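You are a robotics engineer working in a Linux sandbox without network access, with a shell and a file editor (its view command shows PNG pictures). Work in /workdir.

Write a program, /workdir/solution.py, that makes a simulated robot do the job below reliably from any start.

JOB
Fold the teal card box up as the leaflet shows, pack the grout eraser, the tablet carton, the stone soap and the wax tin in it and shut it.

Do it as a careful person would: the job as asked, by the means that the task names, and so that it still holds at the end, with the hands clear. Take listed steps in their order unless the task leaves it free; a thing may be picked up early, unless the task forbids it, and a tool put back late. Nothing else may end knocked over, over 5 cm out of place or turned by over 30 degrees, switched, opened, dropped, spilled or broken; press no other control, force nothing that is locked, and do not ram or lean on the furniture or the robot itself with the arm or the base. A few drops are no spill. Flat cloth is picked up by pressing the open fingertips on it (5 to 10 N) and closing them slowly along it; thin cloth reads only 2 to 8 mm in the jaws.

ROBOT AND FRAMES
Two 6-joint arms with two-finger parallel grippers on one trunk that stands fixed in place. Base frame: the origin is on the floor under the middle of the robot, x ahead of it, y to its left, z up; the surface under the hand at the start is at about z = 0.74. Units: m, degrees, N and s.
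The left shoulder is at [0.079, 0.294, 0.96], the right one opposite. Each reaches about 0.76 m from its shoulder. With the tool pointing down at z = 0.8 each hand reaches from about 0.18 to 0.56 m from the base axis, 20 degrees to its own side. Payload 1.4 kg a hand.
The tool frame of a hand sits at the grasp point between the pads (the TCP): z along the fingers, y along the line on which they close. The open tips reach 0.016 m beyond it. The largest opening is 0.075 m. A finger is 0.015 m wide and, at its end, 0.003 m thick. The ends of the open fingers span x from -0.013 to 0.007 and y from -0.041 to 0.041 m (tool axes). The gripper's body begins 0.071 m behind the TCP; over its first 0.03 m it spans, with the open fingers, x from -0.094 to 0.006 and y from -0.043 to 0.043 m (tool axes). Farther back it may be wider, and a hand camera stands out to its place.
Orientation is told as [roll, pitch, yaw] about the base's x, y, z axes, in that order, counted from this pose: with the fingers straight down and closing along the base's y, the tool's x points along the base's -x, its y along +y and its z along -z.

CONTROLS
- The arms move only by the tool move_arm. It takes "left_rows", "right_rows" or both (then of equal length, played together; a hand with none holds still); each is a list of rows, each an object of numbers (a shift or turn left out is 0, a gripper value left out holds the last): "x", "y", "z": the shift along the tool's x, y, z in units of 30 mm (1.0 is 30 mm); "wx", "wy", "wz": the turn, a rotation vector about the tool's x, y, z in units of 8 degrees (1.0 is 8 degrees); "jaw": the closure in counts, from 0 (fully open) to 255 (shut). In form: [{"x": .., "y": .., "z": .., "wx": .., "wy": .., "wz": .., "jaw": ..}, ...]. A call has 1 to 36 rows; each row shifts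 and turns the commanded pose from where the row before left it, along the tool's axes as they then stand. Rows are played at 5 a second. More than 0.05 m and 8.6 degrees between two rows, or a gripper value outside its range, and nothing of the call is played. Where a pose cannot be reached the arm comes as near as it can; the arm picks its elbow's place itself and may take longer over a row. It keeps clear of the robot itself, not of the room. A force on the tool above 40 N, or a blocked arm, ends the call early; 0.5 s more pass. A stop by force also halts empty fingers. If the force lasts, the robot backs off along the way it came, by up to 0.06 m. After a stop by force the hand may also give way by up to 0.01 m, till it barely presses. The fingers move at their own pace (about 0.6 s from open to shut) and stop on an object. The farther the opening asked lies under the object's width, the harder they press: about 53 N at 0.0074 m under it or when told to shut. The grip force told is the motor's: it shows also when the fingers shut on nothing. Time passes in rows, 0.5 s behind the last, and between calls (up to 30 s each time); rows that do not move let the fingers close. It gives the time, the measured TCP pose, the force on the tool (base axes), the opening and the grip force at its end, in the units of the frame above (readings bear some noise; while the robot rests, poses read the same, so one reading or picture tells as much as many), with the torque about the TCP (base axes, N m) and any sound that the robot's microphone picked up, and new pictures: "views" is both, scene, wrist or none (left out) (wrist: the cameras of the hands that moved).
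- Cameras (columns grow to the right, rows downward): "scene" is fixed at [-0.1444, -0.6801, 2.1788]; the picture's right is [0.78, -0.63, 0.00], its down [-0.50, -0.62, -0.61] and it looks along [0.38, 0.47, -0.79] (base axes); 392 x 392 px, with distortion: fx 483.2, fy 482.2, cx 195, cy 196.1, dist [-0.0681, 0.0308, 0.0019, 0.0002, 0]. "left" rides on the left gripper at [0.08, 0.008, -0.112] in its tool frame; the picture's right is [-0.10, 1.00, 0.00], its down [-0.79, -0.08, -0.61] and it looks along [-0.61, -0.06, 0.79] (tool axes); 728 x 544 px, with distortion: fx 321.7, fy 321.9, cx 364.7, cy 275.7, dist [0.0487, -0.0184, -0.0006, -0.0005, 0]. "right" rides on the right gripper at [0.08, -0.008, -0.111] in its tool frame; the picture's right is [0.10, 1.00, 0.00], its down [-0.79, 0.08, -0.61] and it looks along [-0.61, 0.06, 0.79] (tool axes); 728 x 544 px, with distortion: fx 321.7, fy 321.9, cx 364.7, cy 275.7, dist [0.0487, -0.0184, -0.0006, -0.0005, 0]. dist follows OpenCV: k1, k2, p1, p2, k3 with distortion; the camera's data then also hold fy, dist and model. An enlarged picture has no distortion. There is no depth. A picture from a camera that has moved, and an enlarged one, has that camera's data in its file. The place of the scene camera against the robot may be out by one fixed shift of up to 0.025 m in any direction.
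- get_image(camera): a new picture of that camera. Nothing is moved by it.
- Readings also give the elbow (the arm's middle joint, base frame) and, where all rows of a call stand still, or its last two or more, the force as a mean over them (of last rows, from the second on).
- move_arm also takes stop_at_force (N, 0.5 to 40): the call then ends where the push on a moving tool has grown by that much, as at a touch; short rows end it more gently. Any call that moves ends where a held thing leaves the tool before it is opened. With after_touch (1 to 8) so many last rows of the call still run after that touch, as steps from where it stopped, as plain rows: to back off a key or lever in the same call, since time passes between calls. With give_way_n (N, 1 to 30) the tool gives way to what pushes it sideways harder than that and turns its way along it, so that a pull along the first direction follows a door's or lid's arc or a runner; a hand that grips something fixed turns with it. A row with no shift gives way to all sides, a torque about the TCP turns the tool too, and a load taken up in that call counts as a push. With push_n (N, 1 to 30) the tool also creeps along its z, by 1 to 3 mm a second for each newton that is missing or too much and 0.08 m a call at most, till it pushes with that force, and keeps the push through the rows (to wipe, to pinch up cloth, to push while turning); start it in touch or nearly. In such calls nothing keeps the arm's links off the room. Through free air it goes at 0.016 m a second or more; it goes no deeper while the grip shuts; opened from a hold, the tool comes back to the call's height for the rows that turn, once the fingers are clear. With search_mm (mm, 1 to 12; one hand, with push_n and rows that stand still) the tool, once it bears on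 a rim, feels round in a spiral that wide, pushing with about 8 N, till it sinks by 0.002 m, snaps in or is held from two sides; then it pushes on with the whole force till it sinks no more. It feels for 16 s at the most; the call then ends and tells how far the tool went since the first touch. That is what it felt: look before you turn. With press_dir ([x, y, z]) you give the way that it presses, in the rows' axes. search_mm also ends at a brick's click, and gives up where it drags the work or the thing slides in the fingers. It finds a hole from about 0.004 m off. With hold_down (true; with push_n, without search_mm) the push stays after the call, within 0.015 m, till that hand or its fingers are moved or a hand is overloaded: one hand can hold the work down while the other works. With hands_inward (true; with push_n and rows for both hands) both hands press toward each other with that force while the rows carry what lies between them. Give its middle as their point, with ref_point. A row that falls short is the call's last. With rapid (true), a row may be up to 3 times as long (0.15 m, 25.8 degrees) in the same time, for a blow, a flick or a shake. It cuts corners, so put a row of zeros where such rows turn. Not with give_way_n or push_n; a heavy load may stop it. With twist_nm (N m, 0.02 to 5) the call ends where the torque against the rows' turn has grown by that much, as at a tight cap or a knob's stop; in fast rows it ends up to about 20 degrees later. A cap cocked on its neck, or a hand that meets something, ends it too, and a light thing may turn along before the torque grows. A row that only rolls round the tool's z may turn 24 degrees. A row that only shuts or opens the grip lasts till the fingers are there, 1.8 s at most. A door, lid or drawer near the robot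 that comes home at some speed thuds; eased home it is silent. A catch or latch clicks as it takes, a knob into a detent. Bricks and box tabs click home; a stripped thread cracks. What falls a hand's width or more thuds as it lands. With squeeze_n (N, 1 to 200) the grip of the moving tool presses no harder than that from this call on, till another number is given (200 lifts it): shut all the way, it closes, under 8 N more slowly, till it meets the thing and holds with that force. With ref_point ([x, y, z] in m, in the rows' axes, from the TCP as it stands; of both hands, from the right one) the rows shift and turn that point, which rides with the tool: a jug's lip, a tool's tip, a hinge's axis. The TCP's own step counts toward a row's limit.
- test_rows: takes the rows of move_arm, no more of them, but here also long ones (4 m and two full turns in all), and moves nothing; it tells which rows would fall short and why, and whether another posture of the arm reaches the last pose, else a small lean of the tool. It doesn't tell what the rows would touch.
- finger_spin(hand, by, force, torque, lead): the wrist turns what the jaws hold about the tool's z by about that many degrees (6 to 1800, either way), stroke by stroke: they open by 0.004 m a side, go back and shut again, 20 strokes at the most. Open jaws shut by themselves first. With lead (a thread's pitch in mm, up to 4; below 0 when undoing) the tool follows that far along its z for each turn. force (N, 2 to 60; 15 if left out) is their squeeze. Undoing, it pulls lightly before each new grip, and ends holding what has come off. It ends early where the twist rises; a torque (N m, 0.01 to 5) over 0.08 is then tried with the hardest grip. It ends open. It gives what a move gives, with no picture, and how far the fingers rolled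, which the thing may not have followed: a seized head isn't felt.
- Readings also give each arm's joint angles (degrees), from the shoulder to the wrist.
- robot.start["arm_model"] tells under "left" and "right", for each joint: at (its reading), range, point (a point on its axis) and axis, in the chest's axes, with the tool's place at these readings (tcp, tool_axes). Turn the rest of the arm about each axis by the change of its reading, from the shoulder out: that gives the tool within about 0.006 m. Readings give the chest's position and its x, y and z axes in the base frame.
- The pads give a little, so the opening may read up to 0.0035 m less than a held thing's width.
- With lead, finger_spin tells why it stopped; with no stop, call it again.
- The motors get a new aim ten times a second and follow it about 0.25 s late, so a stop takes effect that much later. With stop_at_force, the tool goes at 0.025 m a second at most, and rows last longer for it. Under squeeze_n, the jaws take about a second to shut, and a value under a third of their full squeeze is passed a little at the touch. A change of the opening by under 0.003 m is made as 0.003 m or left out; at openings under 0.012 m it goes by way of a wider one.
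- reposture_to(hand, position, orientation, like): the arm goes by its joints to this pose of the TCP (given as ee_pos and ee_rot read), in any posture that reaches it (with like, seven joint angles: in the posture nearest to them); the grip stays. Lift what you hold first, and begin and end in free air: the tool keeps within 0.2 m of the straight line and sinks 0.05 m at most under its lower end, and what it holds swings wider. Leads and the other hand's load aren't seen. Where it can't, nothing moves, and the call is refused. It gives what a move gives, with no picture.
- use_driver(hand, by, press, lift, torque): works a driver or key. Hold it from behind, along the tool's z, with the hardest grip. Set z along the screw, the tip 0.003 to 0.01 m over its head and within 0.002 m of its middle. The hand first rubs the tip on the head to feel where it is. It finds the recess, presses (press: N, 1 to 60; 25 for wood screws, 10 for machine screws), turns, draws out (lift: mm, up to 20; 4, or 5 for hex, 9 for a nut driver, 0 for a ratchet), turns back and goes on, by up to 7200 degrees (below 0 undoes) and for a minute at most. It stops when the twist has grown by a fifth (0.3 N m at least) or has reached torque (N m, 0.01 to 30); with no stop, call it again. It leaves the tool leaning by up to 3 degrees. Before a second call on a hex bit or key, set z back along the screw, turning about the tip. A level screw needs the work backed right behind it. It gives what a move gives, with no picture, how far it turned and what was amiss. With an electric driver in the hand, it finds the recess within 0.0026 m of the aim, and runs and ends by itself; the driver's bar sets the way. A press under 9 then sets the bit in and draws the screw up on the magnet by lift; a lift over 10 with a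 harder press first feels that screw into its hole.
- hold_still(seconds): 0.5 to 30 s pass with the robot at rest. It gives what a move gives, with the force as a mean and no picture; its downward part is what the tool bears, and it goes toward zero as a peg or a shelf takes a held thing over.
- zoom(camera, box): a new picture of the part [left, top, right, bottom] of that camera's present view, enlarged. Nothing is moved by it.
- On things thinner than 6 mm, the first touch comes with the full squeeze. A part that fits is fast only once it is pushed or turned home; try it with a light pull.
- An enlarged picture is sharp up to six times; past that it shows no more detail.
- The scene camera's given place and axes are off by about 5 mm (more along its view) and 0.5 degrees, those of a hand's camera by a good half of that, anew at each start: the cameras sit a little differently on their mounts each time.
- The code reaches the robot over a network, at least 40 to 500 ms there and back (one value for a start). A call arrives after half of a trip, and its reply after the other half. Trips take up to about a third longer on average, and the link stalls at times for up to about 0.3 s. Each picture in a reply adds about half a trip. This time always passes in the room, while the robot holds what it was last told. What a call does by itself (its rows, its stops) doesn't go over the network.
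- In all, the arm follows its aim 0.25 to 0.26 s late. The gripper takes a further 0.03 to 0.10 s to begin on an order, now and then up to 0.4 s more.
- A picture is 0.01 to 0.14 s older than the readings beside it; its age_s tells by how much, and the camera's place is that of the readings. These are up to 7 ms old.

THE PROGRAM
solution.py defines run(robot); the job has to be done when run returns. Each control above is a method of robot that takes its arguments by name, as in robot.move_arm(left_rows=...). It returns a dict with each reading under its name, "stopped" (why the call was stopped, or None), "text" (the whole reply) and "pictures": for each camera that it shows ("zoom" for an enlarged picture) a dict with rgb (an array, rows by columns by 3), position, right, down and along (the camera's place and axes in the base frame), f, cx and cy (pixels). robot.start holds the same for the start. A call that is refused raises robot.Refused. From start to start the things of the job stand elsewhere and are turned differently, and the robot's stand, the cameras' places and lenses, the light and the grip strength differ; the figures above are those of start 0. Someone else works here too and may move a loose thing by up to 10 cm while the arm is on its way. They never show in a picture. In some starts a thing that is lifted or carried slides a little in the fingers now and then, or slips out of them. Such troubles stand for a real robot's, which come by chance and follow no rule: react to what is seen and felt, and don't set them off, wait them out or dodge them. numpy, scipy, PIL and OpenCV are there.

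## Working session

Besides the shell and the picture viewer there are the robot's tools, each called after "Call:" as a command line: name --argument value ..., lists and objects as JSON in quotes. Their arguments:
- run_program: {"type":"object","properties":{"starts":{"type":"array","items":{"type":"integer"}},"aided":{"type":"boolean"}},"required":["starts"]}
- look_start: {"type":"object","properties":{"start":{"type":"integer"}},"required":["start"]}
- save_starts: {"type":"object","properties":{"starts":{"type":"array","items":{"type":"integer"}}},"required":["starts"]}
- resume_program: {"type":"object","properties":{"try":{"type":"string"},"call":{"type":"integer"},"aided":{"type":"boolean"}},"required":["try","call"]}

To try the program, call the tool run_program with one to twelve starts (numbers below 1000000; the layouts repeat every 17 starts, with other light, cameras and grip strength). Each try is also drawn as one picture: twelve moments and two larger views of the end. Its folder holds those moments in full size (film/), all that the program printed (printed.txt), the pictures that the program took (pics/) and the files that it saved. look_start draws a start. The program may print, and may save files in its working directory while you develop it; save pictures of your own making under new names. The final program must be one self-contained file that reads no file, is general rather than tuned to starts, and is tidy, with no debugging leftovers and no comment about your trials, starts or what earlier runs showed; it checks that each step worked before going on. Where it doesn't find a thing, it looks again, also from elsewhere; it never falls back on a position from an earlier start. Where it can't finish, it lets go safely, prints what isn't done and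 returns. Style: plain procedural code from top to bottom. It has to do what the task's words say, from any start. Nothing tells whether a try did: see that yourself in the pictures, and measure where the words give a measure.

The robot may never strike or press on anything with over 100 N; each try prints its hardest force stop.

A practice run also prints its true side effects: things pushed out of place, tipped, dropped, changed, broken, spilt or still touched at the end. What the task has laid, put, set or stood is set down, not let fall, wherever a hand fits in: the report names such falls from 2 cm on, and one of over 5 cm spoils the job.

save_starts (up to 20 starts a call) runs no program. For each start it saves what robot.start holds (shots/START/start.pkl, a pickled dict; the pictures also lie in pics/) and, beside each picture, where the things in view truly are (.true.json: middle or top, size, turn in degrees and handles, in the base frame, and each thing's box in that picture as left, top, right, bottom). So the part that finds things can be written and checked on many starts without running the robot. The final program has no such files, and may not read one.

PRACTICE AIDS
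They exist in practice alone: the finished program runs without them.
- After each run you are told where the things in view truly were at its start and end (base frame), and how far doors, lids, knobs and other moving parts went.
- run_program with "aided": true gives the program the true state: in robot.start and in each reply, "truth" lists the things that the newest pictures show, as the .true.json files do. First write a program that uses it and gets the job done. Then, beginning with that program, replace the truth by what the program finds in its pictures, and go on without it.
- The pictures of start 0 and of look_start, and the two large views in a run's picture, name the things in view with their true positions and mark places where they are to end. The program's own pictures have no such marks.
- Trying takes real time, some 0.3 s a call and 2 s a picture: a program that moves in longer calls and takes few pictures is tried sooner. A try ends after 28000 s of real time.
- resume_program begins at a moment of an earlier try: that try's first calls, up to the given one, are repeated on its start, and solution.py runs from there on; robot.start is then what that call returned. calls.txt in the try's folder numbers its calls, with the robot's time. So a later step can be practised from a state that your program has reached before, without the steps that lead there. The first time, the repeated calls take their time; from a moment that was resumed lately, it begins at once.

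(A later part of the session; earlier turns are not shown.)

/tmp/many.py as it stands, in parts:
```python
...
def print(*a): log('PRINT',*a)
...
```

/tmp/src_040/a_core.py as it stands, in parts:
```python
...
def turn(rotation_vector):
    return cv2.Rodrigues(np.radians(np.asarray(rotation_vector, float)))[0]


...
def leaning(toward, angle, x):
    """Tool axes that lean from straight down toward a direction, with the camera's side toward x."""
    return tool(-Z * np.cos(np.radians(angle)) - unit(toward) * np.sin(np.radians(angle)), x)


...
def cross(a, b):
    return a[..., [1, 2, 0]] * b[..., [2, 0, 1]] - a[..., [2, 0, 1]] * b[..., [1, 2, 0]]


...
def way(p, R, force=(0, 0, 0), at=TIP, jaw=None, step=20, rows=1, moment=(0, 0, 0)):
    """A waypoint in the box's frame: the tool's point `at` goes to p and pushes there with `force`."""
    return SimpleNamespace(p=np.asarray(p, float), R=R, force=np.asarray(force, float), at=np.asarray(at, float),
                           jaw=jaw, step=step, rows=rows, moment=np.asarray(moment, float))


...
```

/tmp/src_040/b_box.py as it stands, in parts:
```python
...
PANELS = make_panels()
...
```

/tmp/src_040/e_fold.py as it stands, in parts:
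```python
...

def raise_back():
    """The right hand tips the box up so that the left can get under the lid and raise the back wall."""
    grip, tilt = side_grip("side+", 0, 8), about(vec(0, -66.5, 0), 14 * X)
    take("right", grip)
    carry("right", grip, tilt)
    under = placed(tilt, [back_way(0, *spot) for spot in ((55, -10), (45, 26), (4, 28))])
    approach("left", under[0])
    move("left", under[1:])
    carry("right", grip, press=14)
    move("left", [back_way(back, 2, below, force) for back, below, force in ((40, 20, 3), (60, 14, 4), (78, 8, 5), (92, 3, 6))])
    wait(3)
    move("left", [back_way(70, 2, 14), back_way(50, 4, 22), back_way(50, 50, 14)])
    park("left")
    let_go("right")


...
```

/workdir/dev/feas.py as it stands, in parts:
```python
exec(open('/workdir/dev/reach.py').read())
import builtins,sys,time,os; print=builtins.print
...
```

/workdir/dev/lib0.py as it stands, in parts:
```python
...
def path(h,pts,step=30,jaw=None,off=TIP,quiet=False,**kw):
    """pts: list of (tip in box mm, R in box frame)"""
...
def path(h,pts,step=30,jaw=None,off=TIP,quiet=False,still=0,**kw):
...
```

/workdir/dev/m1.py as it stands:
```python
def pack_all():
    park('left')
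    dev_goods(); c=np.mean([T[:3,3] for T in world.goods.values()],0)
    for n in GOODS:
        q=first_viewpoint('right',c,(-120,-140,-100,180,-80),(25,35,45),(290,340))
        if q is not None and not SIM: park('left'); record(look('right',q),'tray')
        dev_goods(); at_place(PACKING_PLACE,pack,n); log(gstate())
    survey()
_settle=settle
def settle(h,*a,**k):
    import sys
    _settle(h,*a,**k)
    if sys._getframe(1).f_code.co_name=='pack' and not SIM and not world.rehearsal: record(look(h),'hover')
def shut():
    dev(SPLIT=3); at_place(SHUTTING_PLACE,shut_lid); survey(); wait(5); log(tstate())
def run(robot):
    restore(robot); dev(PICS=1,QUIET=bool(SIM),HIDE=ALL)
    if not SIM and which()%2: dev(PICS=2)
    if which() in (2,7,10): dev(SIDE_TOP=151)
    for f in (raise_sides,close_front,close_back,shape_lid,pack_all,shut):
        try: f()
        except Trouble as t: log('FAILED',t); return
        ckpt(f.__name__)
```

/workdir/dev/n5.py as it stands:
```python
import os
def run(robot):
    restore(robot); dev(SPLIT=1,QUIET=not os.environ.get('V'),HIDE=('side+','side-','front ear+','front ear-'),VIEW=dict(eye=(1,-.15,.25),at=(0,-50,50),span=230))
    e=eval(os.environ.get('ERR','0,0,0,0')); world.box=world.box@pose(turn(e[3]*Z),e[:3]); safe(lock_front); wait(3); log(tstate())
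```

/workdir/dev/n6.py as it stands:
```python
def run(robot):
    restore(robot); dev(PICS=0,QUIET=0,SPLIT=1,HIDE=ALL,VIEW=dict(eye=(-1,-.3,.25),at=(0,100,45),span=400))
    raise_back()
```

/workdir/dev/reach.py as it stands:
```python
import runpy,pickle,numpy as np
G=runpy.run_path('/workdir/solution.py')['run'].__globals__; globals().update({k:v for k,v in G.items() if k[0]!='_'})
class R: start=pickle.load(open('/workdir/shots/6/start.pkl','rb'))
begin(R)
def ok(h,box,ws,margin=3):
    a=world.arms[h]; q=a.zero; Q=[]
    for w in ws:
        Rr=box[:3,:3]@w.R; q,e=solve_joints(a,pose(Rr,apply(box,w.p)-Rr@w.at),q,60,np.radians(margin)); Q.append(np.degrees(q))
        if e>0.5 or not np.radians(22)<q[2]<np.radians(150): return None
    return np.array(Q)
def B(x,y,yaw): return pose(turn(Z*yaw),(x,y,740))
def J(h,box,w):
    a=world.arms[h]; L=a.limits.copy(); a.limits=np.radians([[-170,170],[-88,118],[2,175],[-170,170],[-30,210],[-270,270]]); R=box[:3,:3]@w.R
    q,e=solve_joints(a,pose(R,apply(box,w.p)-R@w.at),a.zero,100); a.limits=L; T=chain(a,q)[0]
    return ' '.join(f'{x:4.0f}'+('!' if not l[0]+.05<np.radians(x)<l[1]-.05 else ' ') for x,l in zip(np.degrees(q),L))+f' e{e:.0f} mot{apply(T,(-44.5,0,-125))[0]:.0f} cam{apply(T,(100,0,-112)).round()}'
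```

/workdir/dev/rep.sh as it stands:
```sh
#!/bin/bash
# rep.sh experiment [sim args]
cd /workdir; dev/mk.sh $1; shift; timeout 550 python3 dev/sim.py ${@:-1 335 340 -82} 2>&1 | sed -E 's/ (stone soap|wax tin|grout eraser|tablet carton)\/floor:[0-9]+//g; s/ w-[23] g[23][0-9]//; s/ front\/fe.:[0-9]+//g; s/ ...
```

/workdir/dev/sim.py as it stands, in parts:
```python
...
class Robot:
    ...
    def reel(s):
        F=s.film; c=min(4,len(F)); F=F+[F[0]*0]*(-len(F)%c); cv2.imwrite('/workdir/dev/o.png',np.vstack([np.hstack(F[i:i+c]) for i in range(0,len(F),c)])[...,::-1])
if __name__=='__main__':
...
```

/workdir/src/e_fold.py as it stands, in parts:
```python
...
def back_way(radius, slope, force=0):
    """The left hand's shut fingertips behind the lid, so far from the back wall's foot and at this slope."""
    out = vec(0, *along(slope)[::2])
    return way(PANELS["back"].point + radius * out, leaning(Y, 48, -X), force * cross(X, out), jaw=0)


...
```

```bash
cd /workdir && python3 - <<'EOF'
import re
p='src/e_fold.py'; s=open(p).read()
s=s.replace('return way(PANELS["back"].point + radius * out, leaning(Y, 48, -X), force * cross(X, out), jaw=0)','return way(PANELS["back"].point + radius * out, turn(22 * Z) @ leaning(Y, 48, -X), force * cross(X, out), jaw=0)')
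open(p,'w').write(s)
EOF
sed -i 's/raise_back()/choose(raise_back,[(15,),(25,),(35,)])/' dev/n6.py; dev/mk.sh dev/m1.py; timeout 500 python3 dev/feas.py back lock
```

```text
back x [290, 310, 330, 350, 370, 390, 410, 430, 450] yaw (-50, -40, -30, -20, -10, 0, 10)
 380 ......... ......... ......... ......... ......... ......... .........
 340 ......... ......... ......... ......... ......... ......... .........
 300 ......... ......... ......... ......... ......... ......... .........
 260 ......... ......... ......... ......... ......... ......... .........
 220 ......... ......... ......... ......... ......... ......... .........
 180 ......... ......... ......... ......... ......... ..###.... .........
 140 ......... ......... ......... ......... .#ooo.... ..#####.. .........
 100 ......... ......... ......... oo....... .#####oo. ..######. .....#...
20 s
lock x [290, 310, 330, 350, 370, 390, 410, 430, 450] yaw (-50, -40, -30, -20, -10, 0)
 380 ......... ......... ......... ......... ......... .........
 340 ......... ......... ......... ......... ......... .........
 300 ......... ......... ......... ......... ......... .........
 260 ......... ......... ......... ......... ......... .........
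 220 ......... ......... ......... ......... ......... .........
 180 ......... ......... .....o... ....#.... ..##..... o##......
 140 ......... ......... .....o#o. ....###.. ..####... o####....
 100 ......... ......... .....o#o. ....####o ..######. o######..
12 s
```

```bash
cd /workdir && (timeout 500 python3 dev/feas.py fe sf be > /tmp/f1.txt &  timeout 500 python3 dev/feas.py flap shut > /tmp/f2.txt; wait); cat /tmp/f1.txt /tmp/f2.txt
```

```text
fe x [290, 310, 330, 350, 370, 390, 410, 430, 450] yaw (-40, -30, -20, -10, 0, 10, 20)
 380 ......... ......... .....#### ....o#### ....####. ...o#.... .........
 340 ......... ......ooo .....#### ....o#### ....####o ...o###.. ..o......
 300 ......... ......### .....#### ....o#### ....####o ...o####. ..oo.....
 260 .......oo ......### .....#### ....o###o ....####. ...o####. .........
 220 .......o# ......### .....###o ....o###. ....###o. ....oooo. .........
 180 .......o# ......##. .....##o. ....o##.. ....ooo.. ......... .........
 140 .......o. ......#.. .....#o.. ....o#o.. ......... ......... .........
 100 ......... ......... .....o... ....o.... ......... ......... .........
68 s
sf x [290, 310, 330, 350, 370, 390, 410, 430, 450] yaw (-50, -40, -30, -20, -10, 0)
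 380 ......... ......... ......... ......... ......... .........
 340 ......... ........# ......o#. ....o##.. ...##.... .........
 300 ......... ........# ......o## ....o#### ...####.. ...##....
 260 ......... ........# ......o## ....o#### ...###### ...####..
 220 ......... ........# ......o## ....o#### ...###### ...#####.
 180 ......... ........# ......o## ....o#### ...###### ...######
 140 ......... ........# ......o## ....o#### ...###### ...######
 100 ......... ........# ......o## ....o#### ...###### .....ooo#
12 s
be x [290, 310, 330, 350, 370, 390, 410, 430, 450] yaw (-40, -30, -20, -10, 0, 10, 20)
 380 ......... ......... ......... ......... ...o..... ......... .........
 340 ......... ......... ......... ..oooo##. ...o##... ......... .........
 300 ......... ......... ...oooooo ..o###### ...o####. ....#.... .........
 260 ......... ....ooo.. ...###### ..o###### ...o##### ....###.. .........
 220 ......... ....###oo ...###### ..o###### ...o##### ....####. ....#o...
 180 ....ooooo ....##### ...###### ..o###### ...o##### ....##### ......o..
 140 ....o###. ....####. ...###### ..o###### ...o##### ....o#### .........
 100 ....o##.. ....####. ...#####. ..o###### ...o##### ......... .........
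89 s
flap x [290, 310, 330, 350, 370, 390, 410, 430, 450] yaw (-50, -40, -30, -20, -10, 0)
 380 ......... ......... ......... ......... ......... .........
 340 ......... ......... ......... ......... ......... ....##o..
 300 ......... ......... ......... ......... ....o.... ..o######
 260 ......... ......... ......... o..o..... .o######o ..#######
 220 ......... ......... o........ o##o##o.. .######## ..#######
 180 ......... ......... ##o#o.... ########. .######## ..#######
 140 ......... ooo...... ######... ######### .######## ...######
 100 o........ ####..... #######.. ######### ..####### ....#####
50 s
shut x [290, 310, 330, 350, 370, 390, 410, 430, 450] yaw (-40, -30, -20, -10, 0, 10, 20)
 380 ......... ......... ......... ......... ......... ......... .........
 340 ......... ......... ......... ......... ......... ......... .........
 300 ......... ......... ......... ......... ......... ......... .........
 260 ......... ......... ......... ......... ......... ......... .........
 220 ......... ......... ......... ......... ......... ...oo.... .........
 180 ......... ......... ......... ......... oo....... ...#####o .....oo..
 140 ......... ......... ......... ......... o####o... ...###### .....o#..
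 100 ......... ......... ......... ..oo..... o#######o ...###### .....o##.
11 s
```

```bash
cd /workdir && sed -i 's/^FRONT_PLACE = .*/FRONT_PLACE = (362, 135, -3)/' src/e_fold.py && W=200 dev/rep.sh dev/n6.py 1 362 135 -3 side+=90 side-=90 fe+=90 fe-=90 front=90 top=90 inner=90 be+=88 be-=88 && cp dev/o.png /tmp/o_back.png;  V=1 W=200 dev/rep.sh dev/n5.py 1 362 135 -3 side+=84 side-=84 fe+=86 fe-=86 front=39 top=20 inner=5
```

```text
3 take r [86 -18 15] e[-1 0 -2] r[0 0 0] F[-2 -3 2] w36 g0 | box 0,-0,0  | 
4 take r [86 -18 15] e[-1 0 -2] r[0 0 0] F[-2 -2 2] w3 g53 | box -1,1,-0  | r.f-/side+:42 r.f+/side+:42
5 carry r [86 -21 22] e[0 -3 -3] r[-1 1 -1] F[2 3 -3] w3 g53 | box -0,-2,-1 z9 t7 back:-3 lid:-2 | r.f+/side+:41 r.f-/side+:41
7 raise_back l [0 301 22] e[-1 -1 -1] r[0 0 0] F[1 1 2] | box -0,-1,-1 z9 t7 back:-3 lid:-2 | r.f+/side+:41 r.f-/side+:42
8 raise_back l [0 253 21] e[2 7 -2] r[1 -1 0] F[2 3 -3] | box 2,-8,-1 z7 t7 back:-2 | r.f+/side+:46 r.f-/side+:42 l.f-/flap:5
9 carry r [86 -18 15] e[2 -9 -1] r[-1 1 -1] F[-1 -5 13] w3 g53 | box 2,-9,-1 z1 t1 back:4 lid:5 | l.f-/flap:4 r.f+/side+:46 r.f-/side+:41
10 raise_back l [0 235 80] e[2 4 1] r[1 -1 0] F[2 3 -2] | box 2,-9,-0 back:14 lid:14 flap:4 | l.f-/flap:3 r.f+/side+:47 r.f-/side+:42
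11 raise_back l [0 192 127] e[1 0 2] r[0 -1 0] F[3 2 -2] | box 2,-9,-0 back:27 lid:23 flap:4 | l.f-/flap:3 r.f+/side+:48 r.f-/side+:41 l.f+/flap:1
12 raise_back l [0 142 133] e[0 -2 3] r[-1 0 0] F[3 1 -2] | box 2,-9,-0 back:43 lid:24 | l.f+/flap:4 l.f-/flap:1 r.f+/side+:47 r.f-/side+:40 l.f+/lid:4
13 raise_back l [0 106 117] e[-1 -4 4] r[-1 0 0] F[3 1 -2] | box 2,-9,-0 back:55 lid:26 | l.f+/lid:7 r.f+/side+:47 r.f-/side+:30
14 raise_back l [0 80 98] e[0 -4 7] r[-2 0 0] F[0 3 6] | box 2,-9,-0 back:64 lid:31 | l.f+/lid:8 r.f+/side+:47 r.f-/side+:40
15 raise_back l [0 65 96] e[0 -7 7] r[-2 0 -1] F[4 1 -2] | box 2,-10,0 back:69 lid:40 | l.f+/lid:5 r.f+/side+:47 r.f-/side+:30
16 raise_back l [0 98 112] e[2 4 0] r[1 -1 0] F[-3 2 3] | box 2,-10,0 z2 t1 back:53 lid:26 | l.f+/lid:5 r.f+/side+:47 r.f-/side+:30 back/be+:1
17 raise_back l [0 149 133] e[0 2 -1] r[0 0 0] F[-3 1 3] | box 2,-10,0 z1 t1 back:41 lid:20 | l.f+/lid:3 r.f+/side+:47 r.f-/side+:30
18 raise_back l [0 228 119] e[-1 1 0] r[0 0 0] F[-3 0 3] | box 2,-10,0 back:33 lid:14 | r.f+/side+:47 r.f-/side+:30 l.f-/flap:1
19 raise_back l [0 274 131] e[0 1 0] r[0 0 0] F[-2 -1 3] | box 2,-10,0 back:32 lid:14 | r.f+/side+:47 r.f-/side+:30
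21 carry r [86 -18 15] e[-1 -5 -3] r[-1 0 0] F[-2 -2 2] w3 g53 | box -1,-4,0 back:33 lid:14 | r.f+/side+:47 r.f-/side+:30
22 let_go r [86 -18 15] e[-1 -5 -2] r[-1 0 0] F[-2 -2 2] w3 g53 | box -1,-3,-0 z1 t0 back:33 lid:14 | r.f+/side+:41 r.f-/side+:42
23 let_go r [86 -18 15] e[-1 -4 -2] r[-1 0 0] F[-2 -2 2] w36 g0 | box -1,-3,-0 back:33 lid:14 | r.f+/side+:40 r.f-/side+:30
24 let_go r [86 -45 74] e[2 0 4] r[0 0 0] F[2 2 -1] w36 g0 | box -1,-3,-0 back:33 lid:14 | 
 sim 35 s real 5 s
3 hold_down l [0 24 15] e[-2 -1 -1] r[0 0 0] F[1 0 2] | box 0,-0,0 front:38 inner:5 side-:84 side+:84 top:20 | 
4 hold_down l [0 24 1] e[-1 -1 3] r[0 0 0] F[1 1 4] | box -0,-0,0 front:38 inner:5 side-:84 side+:84 top:20 | l.f-/floor:2
5 hold_down l [0 24 3] e[-1 -1 1] r[0 0 0] F[2 -1 11] w-2 g40 | box 0,-0,0 front:38 inner:5 side-:84 side+:84 top:20 | l.f-/floor:14
7 lock_front r [10 -145 51] e[-1 0 -1] r[0 0 0] F[1 0 2] w52 g0 | box -0,-0,0 front:38 inner:5 side-:84 side+:84 top:20 | l.f-/floor:14
8 lock_front r [10 -90 73] e[-1 3 1] r[0 0 0] F[-2 -4 3] w52 g1 | box -0,-0,0 front:63 inner:9 side-:84 side+:84 top:25 | l.f-/floor:15 r.f+/inner:3
9 lock_front r [10 -58 76] e[-1 -1 -1] r[0 0 0] F[-2 -6 3] w52 g1 | box -0,-0,0 front:82 inner:12 side-:84 side+:84 top:29 | l.f-/floor:15 r.f+/inner:2
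10 lock_front r [10 -51 75] e[-1 0 -2] r[0 0 0] F[-2 -7 5] w52 g1 | box -0,-0,0 front:87 inner:13 side-:84 side+:84 top:30 | l.f-/floor:15 r.f+/inner:3
11 lock_front r [10 -39 64] e[-1 -1 0] r[0 0 0] F[-2 -7 9] w52 g0 | box -0,-0,0 front:91 inner:22 side-:85 side+:85 top:41 | l.f-/floor:15 r.f+/inner:6
12 lock_front r [10 -34 49] e[-1 -1 3] r[0 0 0] F[-2 -5 12] w52 g1 | box -0,0,0 front:91 inner:31 top:58 | l.f-/floor:15 r.f+/inner:9
13 lock_front r [10 -34 32] e[0 1 4] r[0 0 0] F[-2 -4 13] w46 g2 | box 0,0,0 front:91 inner:54 top:65 | l.f-/floor:48 r.f+/inner:15
14 insist r [10 -36 22] e[0 2 6] r[1 0 0] F[-2 -4 14] w34 g2 | box 0,0,0 front:91 inner:59 top:71 | l.f-/floor:44 r.f+/inner:9 r.f-/front:6
15 insist r [10 -36 22] e[0 2 -1] r[0 0 0] F[-1 -2 13] w34 g3 | box 0,0,0 front:91 inner:63 top:75 | l.f-/floor:21 r.f+/inner:9 r.f-/front:13 hh59
16 insist r [10 -43 15] e[0 0 -1] r[0 0 0] F[-1 -4 14] w26 g6 | box 0,0,0 front:90 inner:74 top:80 | l.f-/floor:21 r.f+/inner:11 r.f-/front:18
17 lock_front r [10 -50 14] e[0 0 -2] r[0 0 0] F[-1 -4 7] w19 g11 | box 0,0,0 front:90 inner:84 top:82 | l.f-/floor:20 r.f+/inner:11 r.f-/front:12 hh57
   TEXT click
18 lock_front r [10 -63 14] e[0 0 -3] r[0 0 0] F[1 1 -1] w9 g53 | box 0,0,0 front:90 inner:90 top:90 | l.f-/floor:20 r.f+/inner:33 r.f-/front:31
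19 lock_front r [10 -63 14] e[0 0 -3] r[0 0 0] F[1 1 1] w9 g10 | box 0,0,0 front:90 inner:90 top:90 | l.f-/floor:15 r.f+/inner:33 r.f-/front:29
20 lock_front r [10 -63 10] e[1 0 -7] r[0 0 0] F[1 0 18] w9 g10 | box 0,0,0 front:90 inner:90 top:90 | l.f-/floor:18 r.f+/inner:29 r.f-/front:30 r.f+/floor:19
21 lock_front r [11 -63 3] e[0 0 0] r[0 0 0] F[0 1 10] w9 g53 | box 0,0,0 front:90 inner:90 top:90 | l.f-/floor:17 r.f+/floor:16 r.f+/inner:44 r.f-/front:42
22 lock_front r [11 -63 3] e[0 -15 1] r[-2 1 0] F[1 -2 7] w40 g2 | box 0,0,0 front:90 inner:90 top:90 | l.f-/floor:16 r.f+/floor:11 r.f+/inner:40 r.f-/front:33
23 lock_front r [11 -62 64] e[4 -2 3] r[0 -1 1] F[0 -1 -1] w40 g0 | box 0,0,0 front:90 inner:90 top:90 | l.f-/floor:16 r.f+/floor:10 r.f+/inner:1
24 lock_front r [11 -62 64] e[4 -2 3] r[0 -1 1] F[0 -1 -1] | box 0,0,0 front:90 inner:90 top:90 | l.f-/floor:15
25 lock_front r [11 -62 46] e[2 -3 2] r[-1 0 0] F[1 1 3] | box 0,0,0 front:90 inner:90 top:90 | l.f-/floor:21 r.f+/top:6 r.f-/top:8
26 lock_front r [11 -62 48] e[2 -3 0] r[-1 0 0] F[-1 -1 18] | box 0,0,0 front:90 inner:90 top:90 | l.f-/floor:17 r.f+/top:10 r.f-/top:11
28 lift_off r [11 -62 48] e[2 -3 0] r[-1 0 0] F[0 -1 1] | box 0,0,0 front:90 inner:90 top:90 | l.f-/floor:17 r.f+/top:11 r.f-/top:11
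29 lift_off r [11 -62 90] e[2 -3 -3] r[-1 0 0] F[-1 -1 0] | box 0,0,0 front:90 inner:90 top:90 | l.f-/floor:15
31 lift_off l [0 24 3] e[-1 0 1] r[0 0 0] F[1 0 -2] | box 0,0,0 front:90 inner:90 top:90 | l.f-/floor:15
32 lift_off l [0 24 90] e[2 -1 3] r[0 -1 0] F[-1 0 -2] | box 0,0,0 front:90 inner:90 top:90 | 
box 0,0,0 front:90 inner:90 top:90
 sim 47 s real 9 s
```

```bash
cd /workdir && cat > solution.py <<'EOF'
import time
def run(robot):
    print(time.time(), robot.start["t"])
EOF
ls runs | tail -9; sed -n '10,14p' runs/040_start9/calls.txt | cut -c1-100
```

```text
039_start8
040_start0
040_start10
040_start14
040_start15
040_start2
040_start4
040_start5
040_start9
10 13.2 s get_image
11 15.6 s move_arm
12 15.7 s get_image
13 17.6 s move_arm
14 17.7 s get_image
```

Call:
resume_program --try "040_start9" --call 12 --aided true

```text
start 9: the program ran to its end; ended at 16 s after 0 calls; force stops 0; side effects: none; picture: runs/041_start9/film.png
truly, at the start (base frame, m): teal card box middle [0.437, 0.148, 0.741], turned -102.0 degrees; grout eraser middle [0.354, -0.244, 0.753], turned 48.0 degrees; teal card box inside top [0.439, 0.148, 0.743], turned -102.0 degrees; tablet carton middle [0.475, -0.218, 0.753], turned 48.0 degrees; stone soap middle [0.422, -0.17, 0.753], turned 48.0 degrees; wax tin middle [0.408, -0.292, 0.753], turned -42.0 degrees; teal card box right front ear middle [0.325, 0.06, 0.741], turned to -0.0 degrees (shut 90.0, open 0.0); teal card box inner wall middle [0.299, 0.177, 0.741], turned to 0.0 degrees (shut 90.0, open 0.0); teal card box wall top middle [0.324, 0.172, 0.741], turned to -0.0 degrees (shut 90.0, open 0.0); teal card box right side middle [0.415, 0.042, 0.741], turned to 0.0 degrees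 (shut 90.0, open 0.0); teal card box front wall middle [0.35, 0.166, 0.741], turned to -0.0 degrees (shut 90.0, open 0.0); teal card box right back ear middle [0.502, 0.024, 0.741], turned to 0.0 degrees (shut 90.0, open 0.0); teal card box left front ear middle [0.369, 0.274, 0.741], turned to -0.0 degrees (shut 90.0, open 0.0); teal card box back wall middle [0.525, 0.13, 0.741], turned to -0.0 degrees (shut 90.0, open 0.0); teal card box left side middle [0.459, 0.255, 0.741], turned to 0.0 degrees (shut 90.0, open 0.0); grey goods tray middle [0.415, -0.231, 0.746], turned -42.0 degrees
truly, at the end (base frame, m): teal card box middle [0.437, 0.148, 0.741], turned -102.0 degrees; grout eraser middle [0.354, -0.244, 0.753], turned 48.0 degrees; teal card box inside top [0.439, 0.148, 0.743], turned -102.0 degrees; tablet carton middle [0.475, -0.218, 0.753], turned 48.0 degrees; stone soap middle [0.422, -0.17, 0.753], turned 48.0 degrees; wax tin middle [0.408, -0.292, 0.753], turned -42.0 degrees; teal card box right front ear middle [0.325, 0.06, 0.741], turned to -0.0 degrees (shut 90.0, open 0.0); teal card box right side middle [0.415, 0.042, 0.741], turned to 0.0 degrees (shut 90.0, open 0.0); teal card box front wall middle [0.35, 0.166, 0.741], turned to -0.0 degrees (shut 90.0, open 0.0); teal card box right back ear middle [0.502, 0.024, 0.741], turned to 0.0 degrees (shut 90.0, open 0.0); teal card box wall top middle [0.324, 0.172, 0.741], turned to -0.0 degrees (shut 90.0, open 0.0); teal card box inner wall middle [0.299, 0.177, 0.741], turned to 0.0 degrees (shut 90.0, open 0.0); grey goods tray middle [0.415, -0.231, 0.746], turned -42.0 degrees; teal card box back wall middle [0.525, 0.13, 0.741], turned to -0.0 degrees (shut 90.0, open 0.0);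 teal card box right lid wing middle [0.59, 0.016, 0.741], turned to 0.0 degrees (shut 90.0, open 0.0); teal card box left front ear middle [0.369, 0.274, 0.741], turned to -0.0 degrees (shut 90.0, open 0.0)
truly, parts that move: teal card box right front ear turns from 90 (shut) to 0 (open) degrees: -0 at the start, -0 to -0 on the way, -0 at the end; teal card box inner wall turns from 90 (shut) to 0 (open) degrees: 0 at the start, 0 to 0 on the way, 0 at the end; teal card box wall top turns from 90 (shut) to 0 (open) degrees: -0 at the start, -0 to -0 on the way, -0 at the end; teal card box right side turns from 90 (shut) to 0 (open) degrees: 0 at the start, 0 to 0 on the way, 0 at the end; teal card box front wall turns from 90 (shut) to 0 (open) degrees: -0 at the start, -0 to -0 on the way, -0 at the end; teal card box right back ear turns from 90 (shut) to 0 (open) degrees: 0 at the start, 0 to 0 on the way, 0 at the end; teal card box left front ear turns from 90 (shut) to 0 (open) degrees: -0 at the start, -0 to -0 on the way, -0 at the end; teal card box back wall turns from 90 (shut) to 0 (open) degrees: -0 at the start, -0 to -0 on the way, -0 at the end
1798361387.9361315 15.7
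```

Call:
resume_program --try "040_start2" --call 12 --aided true

```text
start 2: the program ran to its end; ended at 14 s after 0 calls; force stops 0; side effects: none; picture: runs/042_start2/film.png
truly, at the start (base frame, m): teal card box middle [0.368, 0.155, 0.741], turned -112.0 degrees; grout eraser middle [0.494, -0.237, 0.753], turned 136.0 degrees; teal card box inside top [0.369, 0.155, 0.743], turned -112.0 degrees; tablet carton middle [0.472, -0.116, 0.753], turned 136.0 degrees; stone soap middle [0.422, -0.167, 0.753], turned 136.0 degrees; wax tin middle [0.544, -0.185, 0.753], turned 46.0 degrees; teal card box right front ear middle [0.242, 0.088, 0.741], turned to -0.0 degrees (shut 90.0, open 0.0); grey goods tray middle [0.483, -0.176, 0.746], turned 46.0 degrees; teal card box right side middle [0.328, 0.054, 0.741], turned to 0.0 degrees (shut 90.0, open 0.0); teal card box front wall middle [0.285, 0.188, 0.741], turned to -0.0 degrees (shut 90.0, open 0.0); teal card box wall top middle [0.261, 0.198, 0.741], turned to -0.0 degrees (shut 90.0, open 0.0); teal card box right back ear middle [0.41, 0.022, 0.741], turned to 0.0 degrees (shut 90.0, open 0.0); teal card box inner wall middle [0.237, 0.207, 0.741], turned to -0.0 degrees (shut 90.0, open 0.0); teal card box right lid wing middle [0.495, -0.001, 0.741], turned to 0.0 degrees (shut 90.0, open 0.0); teal card box back wall middle [0.451, 0.123, 0.741], turned to -0.0 degrees (shut 90.0, open 0.0); teal card box left front ear middle [0.323, 0.291, 0.741], turned to -0.0 degrees (shut 90.0, open 0.0)
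truly, at the end (base frame, m): teal card box middle [0.368, 0.155, 0.741], turned -112.0 degrees; grout eraser middle [0.494, -0.237, 0.753], turned 136.0 degrees; teal card box inside top [0.369, 0.155, 0.743], turned -112.0 degrees; tablet carton middle [0.472, -0.116, 0.753], turned 136.0 degrees; stone soap middle [0.422, -0.167, 0.753], turned 136.0 degrees; wax tin middle [0.544, -0.185, 0.753], turned 46.0 degrees; teal card box right back ear middle [0.41, 0.022, 0.741], turned to 0.0 degrees (shut 90.0, open 0.0); teal card box right side middle [0.328, 0.054, 0.741], turned to 0.0 degrees (shut 90.0, open 0.0); teal card box right lid wing middle [0.495, -0.001, 0.741], turned to 0.0 degrees (shut 90.0, open 0.0); teal card box back wall middle [0.451, 0.123, 0.741], turned to -0.0 degrees (shut 90.0, open 0.0); teal card box right front ear middle [0.242, 0.088, 0.741], turned to -0.0 degrees (shut 90.0, open 0.0); teal card box lid middle [0.529, 0.092, 0.741], turned to -0.0 degrees (shut 90.0, open 0.0); teal card box front wall middle [0.285, 0.188, 0.741], turned to -0.0 degrees (shut 90.0, open 0.0); teal card box wall top middle [0.261, 0.198, 0.741], turned to -0.0 degrees (shut 90.0, open 0.0); grey goods tray middle [0.483, -0.176, 0.746], turned 46.0 degrees; teal card box inner wall middle [0.237, 0.207, 0.741], turned to -0.0 degrees (shut 90.0, open 0.0)
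truly, parts that move: teal card box right front ear turns from 90 (shut) to 0 (open) degrees: -0 at the start, -0 to -0 on the way, -0 at the end; teal card box right side turns from 90 (shut) to 0 (open) degrees: 0 at the start, 0 to 0 on the way, 0 at the end; teal card box front wall turns from 90 (shut) to 0 (open) degrees: -0 at the start, -0 to -0 on the way, -0 at the end; teal card box wall top turns from 90 (shut) to 0 (open) degrees: -0 at the start, -0 to -0 on the way, -0 at the end; teal card box right back ear turns from 90 (shut) to 0 (open) degrees: 0 at the start, 0 to 0 on the way, 0 at the end; teal card box inner wall turns from 90 (shut) to 0 (open) degrees: -0 at the start, -0 to -0 on the way, -0 at the end; teal card box right lid wing turns from 90 (shut) to 0 (open) degrees: 0 at the start, 0 to 0 on the way, 0 at the end; teal card box back wall turns from 90 (shut) to 0 (open) degrees: -0 at the start, -0 to -0 on the way, -0 at the end
1798361480.478077 14.4
```

```bash
cd /workdir; for d in $(ls -d runs/04[1-9]*); do echo $d; cat $d/printed.txt; stat -c '%w %y %n' $d $d/printed.txt; done
```

```text
runs/041_start9
1798361387.9361315 15.7
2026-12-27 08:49:14.703442241 +0000 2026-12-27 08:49:58.083443827 +0000 runs/041_start9
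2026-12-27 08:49:15.227442260 +0000 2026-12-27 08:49:47.931443456 +0000 runs/041_start9/printed.txt
runs/042_start2
1798361480.478077 14.4
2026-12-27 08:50:48.783445680 +0000 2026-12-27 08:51:31.899447256 +0000 runs/042_start2
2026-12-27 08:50:49.309663111 +0000 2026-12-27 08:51:20.471446838 +0000 runs/042_start2/printed.txt
```

```bash
cd /workdir && cat > dev/shots.py <<'EOF'
import pickle,glob,os,cv2,numpy as np
def load(run):
    out=[]
    for d in sorted(glob.glob(f'/workdir/runs/{run}')):
        if not os.path.exists(d+'/shots.pkl'): continue
        with open(d+'/shots.pkl','rb') as f:
            while True:
                try: s=pickle.load(f)
                except EOFError: break
                s['dir']=d; s['file']=f"{d}/pics/{s['n']:03d}_{s['hand']}.png"; out.append(s)
    return out
def montage(ims,c,name,scale=1):
    ims=[cv2.resize(i,None,fx=scale,fy=scale,interpolation=cv2.INTER_AREA) for i in ims]; ims+= [ims[0]*0]*(-len(ims)%c)
    cv2.imwrite(name,np.vstack([np.hstack(ims[i:i+c]) for i in range(0,len(ims),c)]))
EOF
cat > /tmp/t2.py <<'EOF'
import sys; sys.path.insert(0,'/workdir/dev')
from shots import *
from collections import Counter
for r in ('035*','038*','039*','040*'):
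    S=load(r); print(r,Counter((s['dir'][-7:],s['tag']) for s in S if s['tag']!='cal'))
S=[s for s in load('040_start0') if s['tag']!='cal']
print([(s['n'],s['tag'],os.path.exists(s['file'])) for s in S])
ims=[]
for s in S:
    im=cv2.imread(s['file']); cv2.putText(im,f"{s['n']} {s['tag']}",(5,40),0,1.3,(0,0,255),3); ims.append(im)
montage(ims,6,'/workdir/dev/o.png',0.45)
print(S[0].keys(),S[0]['picture'])
EOF
python3 /tmp/t2.py
```

```text
035* Counter({('start13', 'survey'): 40, ('_start7', 'survey'): 40, ('_start1', 'survey'): 24, ('_start0', 'survey'): 20, ('_start2', 'survey'): 20, ('_start6', 'survey'): 20, ('_start8', 'survey'): 20, ('start10', 'survey'): 11})
038* Counter({('start10', 'survey'): 12})
039* Counter({('start13', 'survey'): 50, ('_start3', 'survey'): 34, ('_start7', 'survey'): 24, ('_start8', 'survey'): 16, ('_start6', 'survey'): 15, ('_start2', 'survey'): 13, ('start10', 'survey'): 12, ('_start0', 'survey'): 11})
040* Counter({('_start5', 'survey'): 48, ('start15', 'survey'): 40, ('_start0', 'survey'): 27, ('_start4', 'survey'): 22, ('start14', 'survey'): 19, ('_start2', 'survey'): 13, ('start10', 'survey'): 12, ('_start9', 'survey'): 12, ('_start0', 'hover'): 8, ('_start0', 'tray'): 4})
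[(41, 'survey', False), (47, 'survey', False), (56, 'survey', False), (62, 'survey', False), (68, 'survey', False), (84, 'survey', False), (90, 'survey', False), (104, 'survey', False), (110, 'survey', False), (128, 'survey', False), (134, 'survey', False), (150, 'survey', False), (166, 'survey', False), (172, 'survey', False), (186, 'survey', False), (200, 'survey', False), (214, 'survey', False), (220, 'survey', False), (226, 'survey', False), (232, 'survey', False), (238, 'survey', True), (244, 'survey', False), (247, 'tray', False), (254, 'survey', False), (262, 'hover', False), (271, 'hover', False), (274, 'tray', False), (281, 'survey', False), (289, 'hover', True), (296, 'hover', False), (299, 'tray', False), (306, 'survey', False), (314, 'hover', True), (323, 'hover', False), (326, 'tray', False), (332, 'hover', False), (341, 'hover', False), (345, 'survey', False), (366, 'survey', False)][ WARN:0@0.160] global loadsave.cpp:275 findDecoder imread_('/workdir/runs/040_start0/pics/041_left.png'): can't open/read file: check file path/integrity
[ WARN:0@0.160] global loadsave.cpp:275 findDecoder imread_('/workdir/runs/040_start0/pics/047_left.png'): can't open/read file: check file path/integrity
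[ WARN:0@0.160] global loadsave.cpp:275 findDecoder imread_('/workdir/runs/040_start0/pics/056_left.png'): can't open/read file: check file path/integrity
[ WARN:0@0.160] global loadsave.cpp:275 findDecoder imread_('/workdir/runs/040_start0/pics/062_left.png'): can't open/read file: check file path/integrity
[ WARN:0@0.160] global loadsave.cpp:275 findDecoder imread_('/workdir/runs/040_start0/pics/068_left.png'): can't open/read file: check file path/integrity
[ WARN:0@0.160] global loadsave.cpp:275 findDecoder imread_('/workdir/runs/040_start0/pics/084_left.png'): can't open/read file: check file path/integrity
[ WARN:0@0.160] global loadsave.cpp:275 findDecoder imread_('/workdir/runs/040_start0/pics/090_left.png'): can't open/read file: check file path/integrity
[ WARN:0@0.160] global loadsave.cpp:275 findDecoder imread_('/workdir/runs/040_start0/pics/104_left.png'): can't open/read file: check file path/integrity
[ WARN:0@0.160] global loadsave.cpp:275 findDecoder imread_('/workdir/runs/040_start0/pics/110_left.png'): can't open/read file: check file path/integrity
[ WARN:0@0.160] global loadsave.cpp:275 findDecoder imread_('/workdir/runs/040_start0/pics/128_left.png'): can't open/read file: check file path/integrity
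[ WARN:0@0.160] global loadsave.cpp:275 findDecoder imread_('/workdir/runs/040_start0/pics/134_left.png'): can't open/read file: check file path/integrity
[ WARN:0@0.160] global loadsave.cpp:275 findDecoder imread_('/workdir/runs/040_start0/pics/150_left.png'): can't open/read file: check file path/integrity
[ WARN:0@0.160] global loadsave.cpp:275 findDecoder imread_('/workdir/runs/040_start0/pics/166_left.png'): can't open/read file: check file path/integrity
[ WARN:0@0.160] global loadsave.cpp:275 findDecoder imread_('/workdir/runs/040_start0/pics/172_left.png'): can't open/read file: check file path/integrity
[ WARN:0@0.160] global loadsave.cpp:275 findDecoder imread_('/workdir/runs/040_start0/pics/186_left.png'): can't open/read file: check file path/integrity
[ WARN:0@0.160] global loadsave.cpp:275 findDecoder imread_('/workdir/runs/040_start0/pics/200_left.png'): can't open/read file: check file path/integrity
[ WARN:0@0.160] global loadsave.cpp:275 findDecoder imread_('/workdir/runs/040_start0/pics/214_left.png'): can't open/read file: check file path/integrity
[ WARN:0@0.160] global loadsave.cpp:275 findDecoder imread_('/workdir/runs/040_start0/pics/220_left.png'): can't open/read file: check file path/integrity
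[ WARN:0@0.160] global loadsave.cpp:275 findDecoder imread_('/workdir/runs/040_start0/pics/226_left.png'): can't open/read file: check file path/integrity
[ WARN:0@0.160] global loadsave.cpp:275 findDecoder imread_('/workdir/runs/040_start0/pics/232_left.png'): can't open/read file: check file path/integrity
[ WARN:0@0.177] global loadsave.cpp:275 findDecoder imread_('/workdir/runs/040_start0/pics/244_left.png'): can't open/read file: check file path/integrity
[ WARN:0@0.177] global loadsave.cpp:275 findDecoder imread_('/workdir/runs/040_start0/pics/247_right.png'): can't open/read file: check file path/integrity
[ WARN:0@0.177] global loadsave.cpp:275 findDecoder imread_('/workdir/runs/040_start0/pics/254_left.png'): can't open/read file: check file path/integrity
[ WARN:0@0.177] global loadsave.cpp:275 findDecoder imread_('/workdir/runs/040_start0/pics/262_right.png'): can't open/read file: check file path/integrity
[ WARN:0@0.177] global loadsave.cpp:275 findDecoder imread_('/workdir/runs/040_start0/pics/271_right.png'): can't open/read file: check file path/integrity
[ WARN:0@0.177] global loadsave.cpp:275 findDecoder imread_('/workdir/runs/040_start0/pics/274_right.png'): can't open/read file: check file path/integrity
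[ WARN:0@0.177] global loadsave.cpp:275 findDecoder imread_('/workdir/runs/040_start0/pics/281_left.png'): can't open/read file: check file path/integrity
[ WARN:0@0.193] global loadsave.cpp:275 findDecoder imread_('/workdir/runs/040_start0/pics/296_right.png'): can't open/read file: check file path/integrity
[ WARN:0@0.193] global loadsave.cpp:275 findDecoder imread_('/workdir/runs/040_start0/pics/299_right.png'): can't open/read file: check file path/integrity
[ WARN:0@0.193] global loadsave.cpp:275 findDecoder imread_('/workdir/runs/040_start0/pics/306_left.png'): can't open/read file: check file path/integrity
[ WARN:0@0.208] global loadsave.cpp:275 findDecoder imread_('/workdir/runs/040_start0/pics/323_right.png'): can't open/read file: check file path/integrity
[ WARN:0@0.208] global loadsave.cpp:275 findDecoder imread_('/workdir/runs/040_start0/pics/326_right.png'): can't open/read file: check file path/integrity
[ WARN:0@0.208] global loadsave.cpp:275 findDecoder imread_('/workdir/runs/040_start0/pics/332_right.png'): can't open/read file: check file path/integrity
[ WARN:0@0.208] global loadsave.cpp:275 findDecoder imread_('/workdir/runs/040_start0/pics/341_right.png'): can't open/read file: check file path/integrity
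[ WARN:0@0.208] global loadsave.cpp:275 findDecoder imread_('/workdir/runs/040_start0/pics/345_left.png'): can't open/read file: check file path/integrity
[ WARN:0@0.208] global loadsave.cpp:275 findDecoder imread_('/workdir/runs/040_start0/pics/366_left.png'): can't open/read file: check file path/integrity
Traceback (most recent call last):
  File "/tmp/t2.py", line 11, in <module>
    montage(ims,6,'/workdir/dev/o.png',0.45)
    ~~~~~~~^^^^^^^^^^^^^^^^^^^^^^^^^^^^^^^^^
  File "/workdir/dev/shots.py", line 13, in montage
    ims=[cv2.resize(i,None,fx=scale,fy=scale,interpolation=cv2.INTER_AREA) for i in ims]; ims+= [ims[0]*0]*(-len(ims)%c)
         ~~~~~~~~~~^^^^^^^^^^^^^^^^^^^^^^^^^^^^^^^^^^^^^^^^^^^^^^^^^^^^^^^
cv2.error: OpenCV(4.12.0) /io/opencv/modules/imgproc/src/resize.cpp:4208: error: (-215:Assertion failed) !ssize.empty() in function 'resize'
```

View /workdir/dev/o.png

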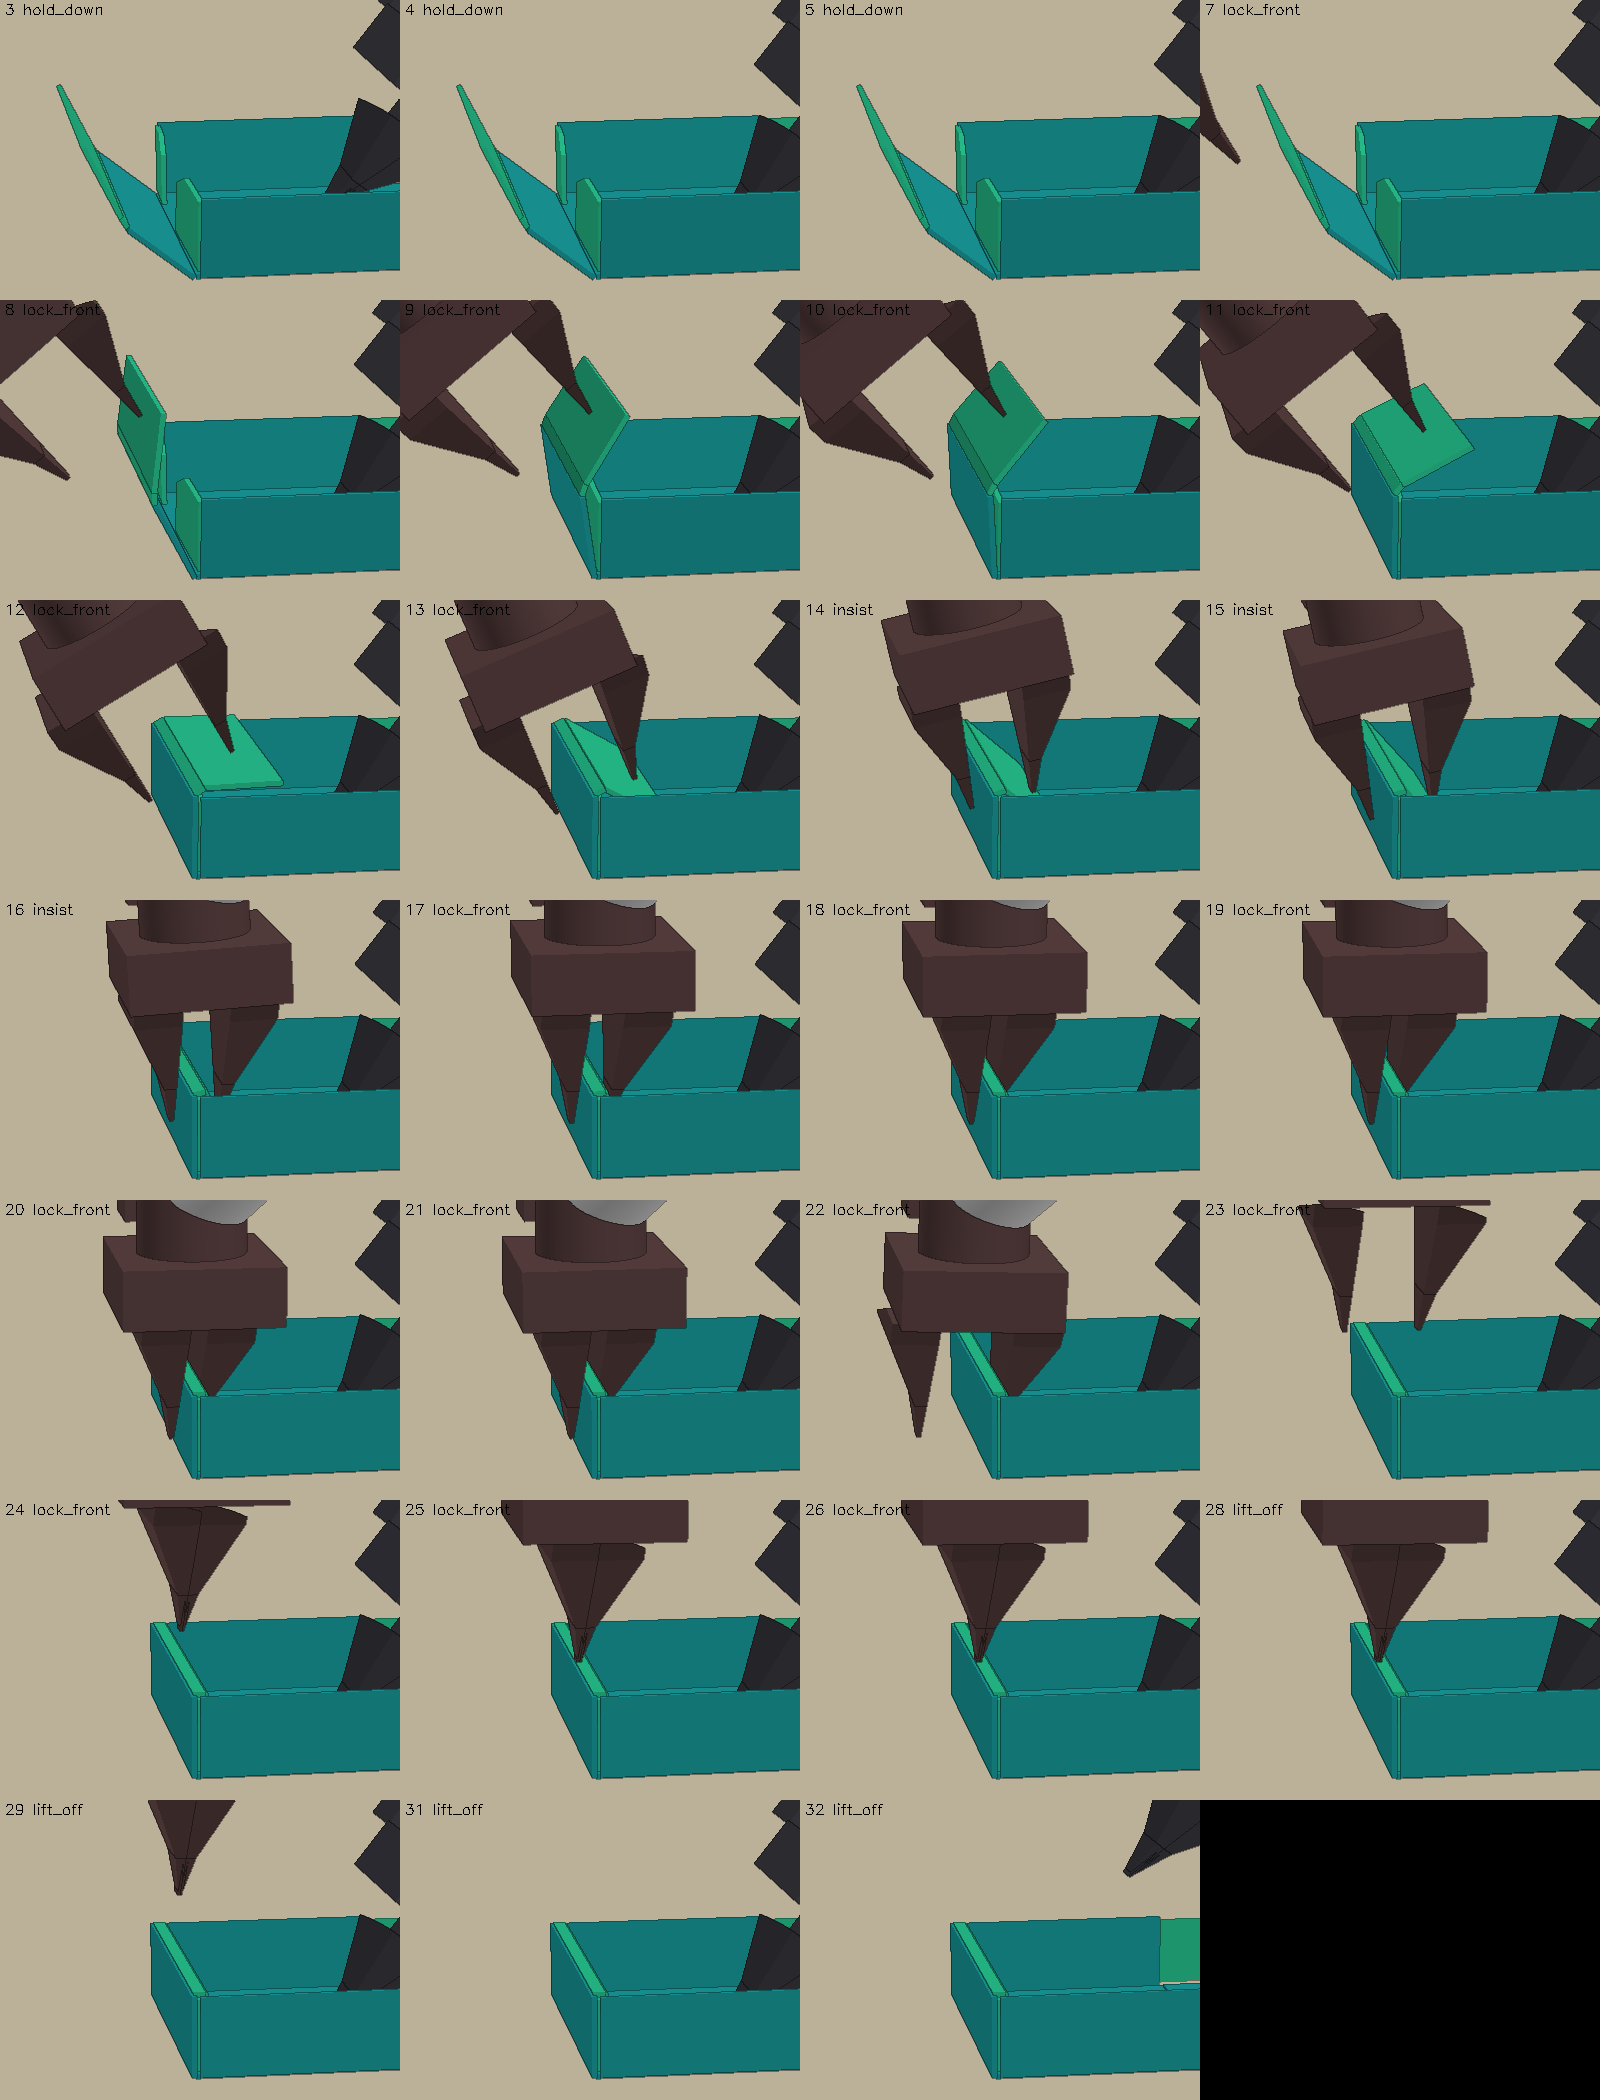

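```bash
cd /workdir && ls runs/040_start0/pics/*.png | xargs -n1 basename | tr '\n' ' '; grep -n get_image runs/040_start0/calls.txt | awk '{print $1}' | cut -d: -f2 | tr '\n' ' '; cat $(ls runs/040_start0/pics/*.json | sed -n 20p) | head -c 600; for d in runs/0{35,38,39,40}*; do echo -n "$(basename $d):$(ls $d/pics/*.png | wc -l)/$(grep -c get_image $d/calls.txt) "; done
```

```text
000_left.png 000_right.png 000_scene.png 005_right.png 007_right.png 009_right.png 012_right.png 014_right.png 016_right.png 019_right.png 024_left.png 026_left.png 028_left.png 031_left.png 033_left.png 035_left.png 038_left.png 050_left.png 059_left.png 071_left.png 079_left.png 087_left.png 109_left.png 116_left.png 131_left.png 138_left.png 158_left.png 165_left.png 182_left.png 201_left.png 208_left.png 223_left.png 238_left.png 253_left.png 260_left.png 266_left.png 273_left.png 280_left.png 286_left.png 289_right.png 297_left.png 305_right.png 314_right.png 318_right.png 325_left.png 333_right.png 340_right.png 344_right.png 351_left.png 359_right.png 368_right.png 372_right.png 378_right.png 387_right.png 391_left.png 413_left.png 4 6 8 10 12 14 16 20 22 24 26 28 30 32 41 47 56 62 68 84 90 104 110 128 134 150 166 172 186 200 214 220 226 232 238 244 247 254 262 271 274 281 289 296 299 306 314 323 326 332 341 345 366 {"position": [0.351, 0.3539, 0.9932], "right": [0.909, 0.4086, 0.0819], "down": [0.1401, -0.4847, 0.8633], "along": [0.3924, -0.7733, -0.4979], "f": 321.7, "cx": 364.7, "cy": 275.7, "fy": 321.9, "dist": [0.0487, -0.0184, -0.0006, -0.0005, 0], "model": "radial", "age_s": 0.041}035_start0:37/34 035_start1:41/38 035_start10:28/25 035_start13:57/54 035_start2:37/34 035_start6:37/34 035_start7:57/54 035_start8:37/34 038_start10:13/33 039_start0:28/25 039_start10:29/26 039_start13:67/64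 039_start2:30/27 039_start3:48/45 039_start6:32/29 039_start7:41/38 039_start8:33/30 040_start0:56/53 040_start10:29/26 040_start14:36/33 040_start15:57/54 040_start2:30/27 040_start4:39/36 040_start5:65/62 040_start9:29/26 
```

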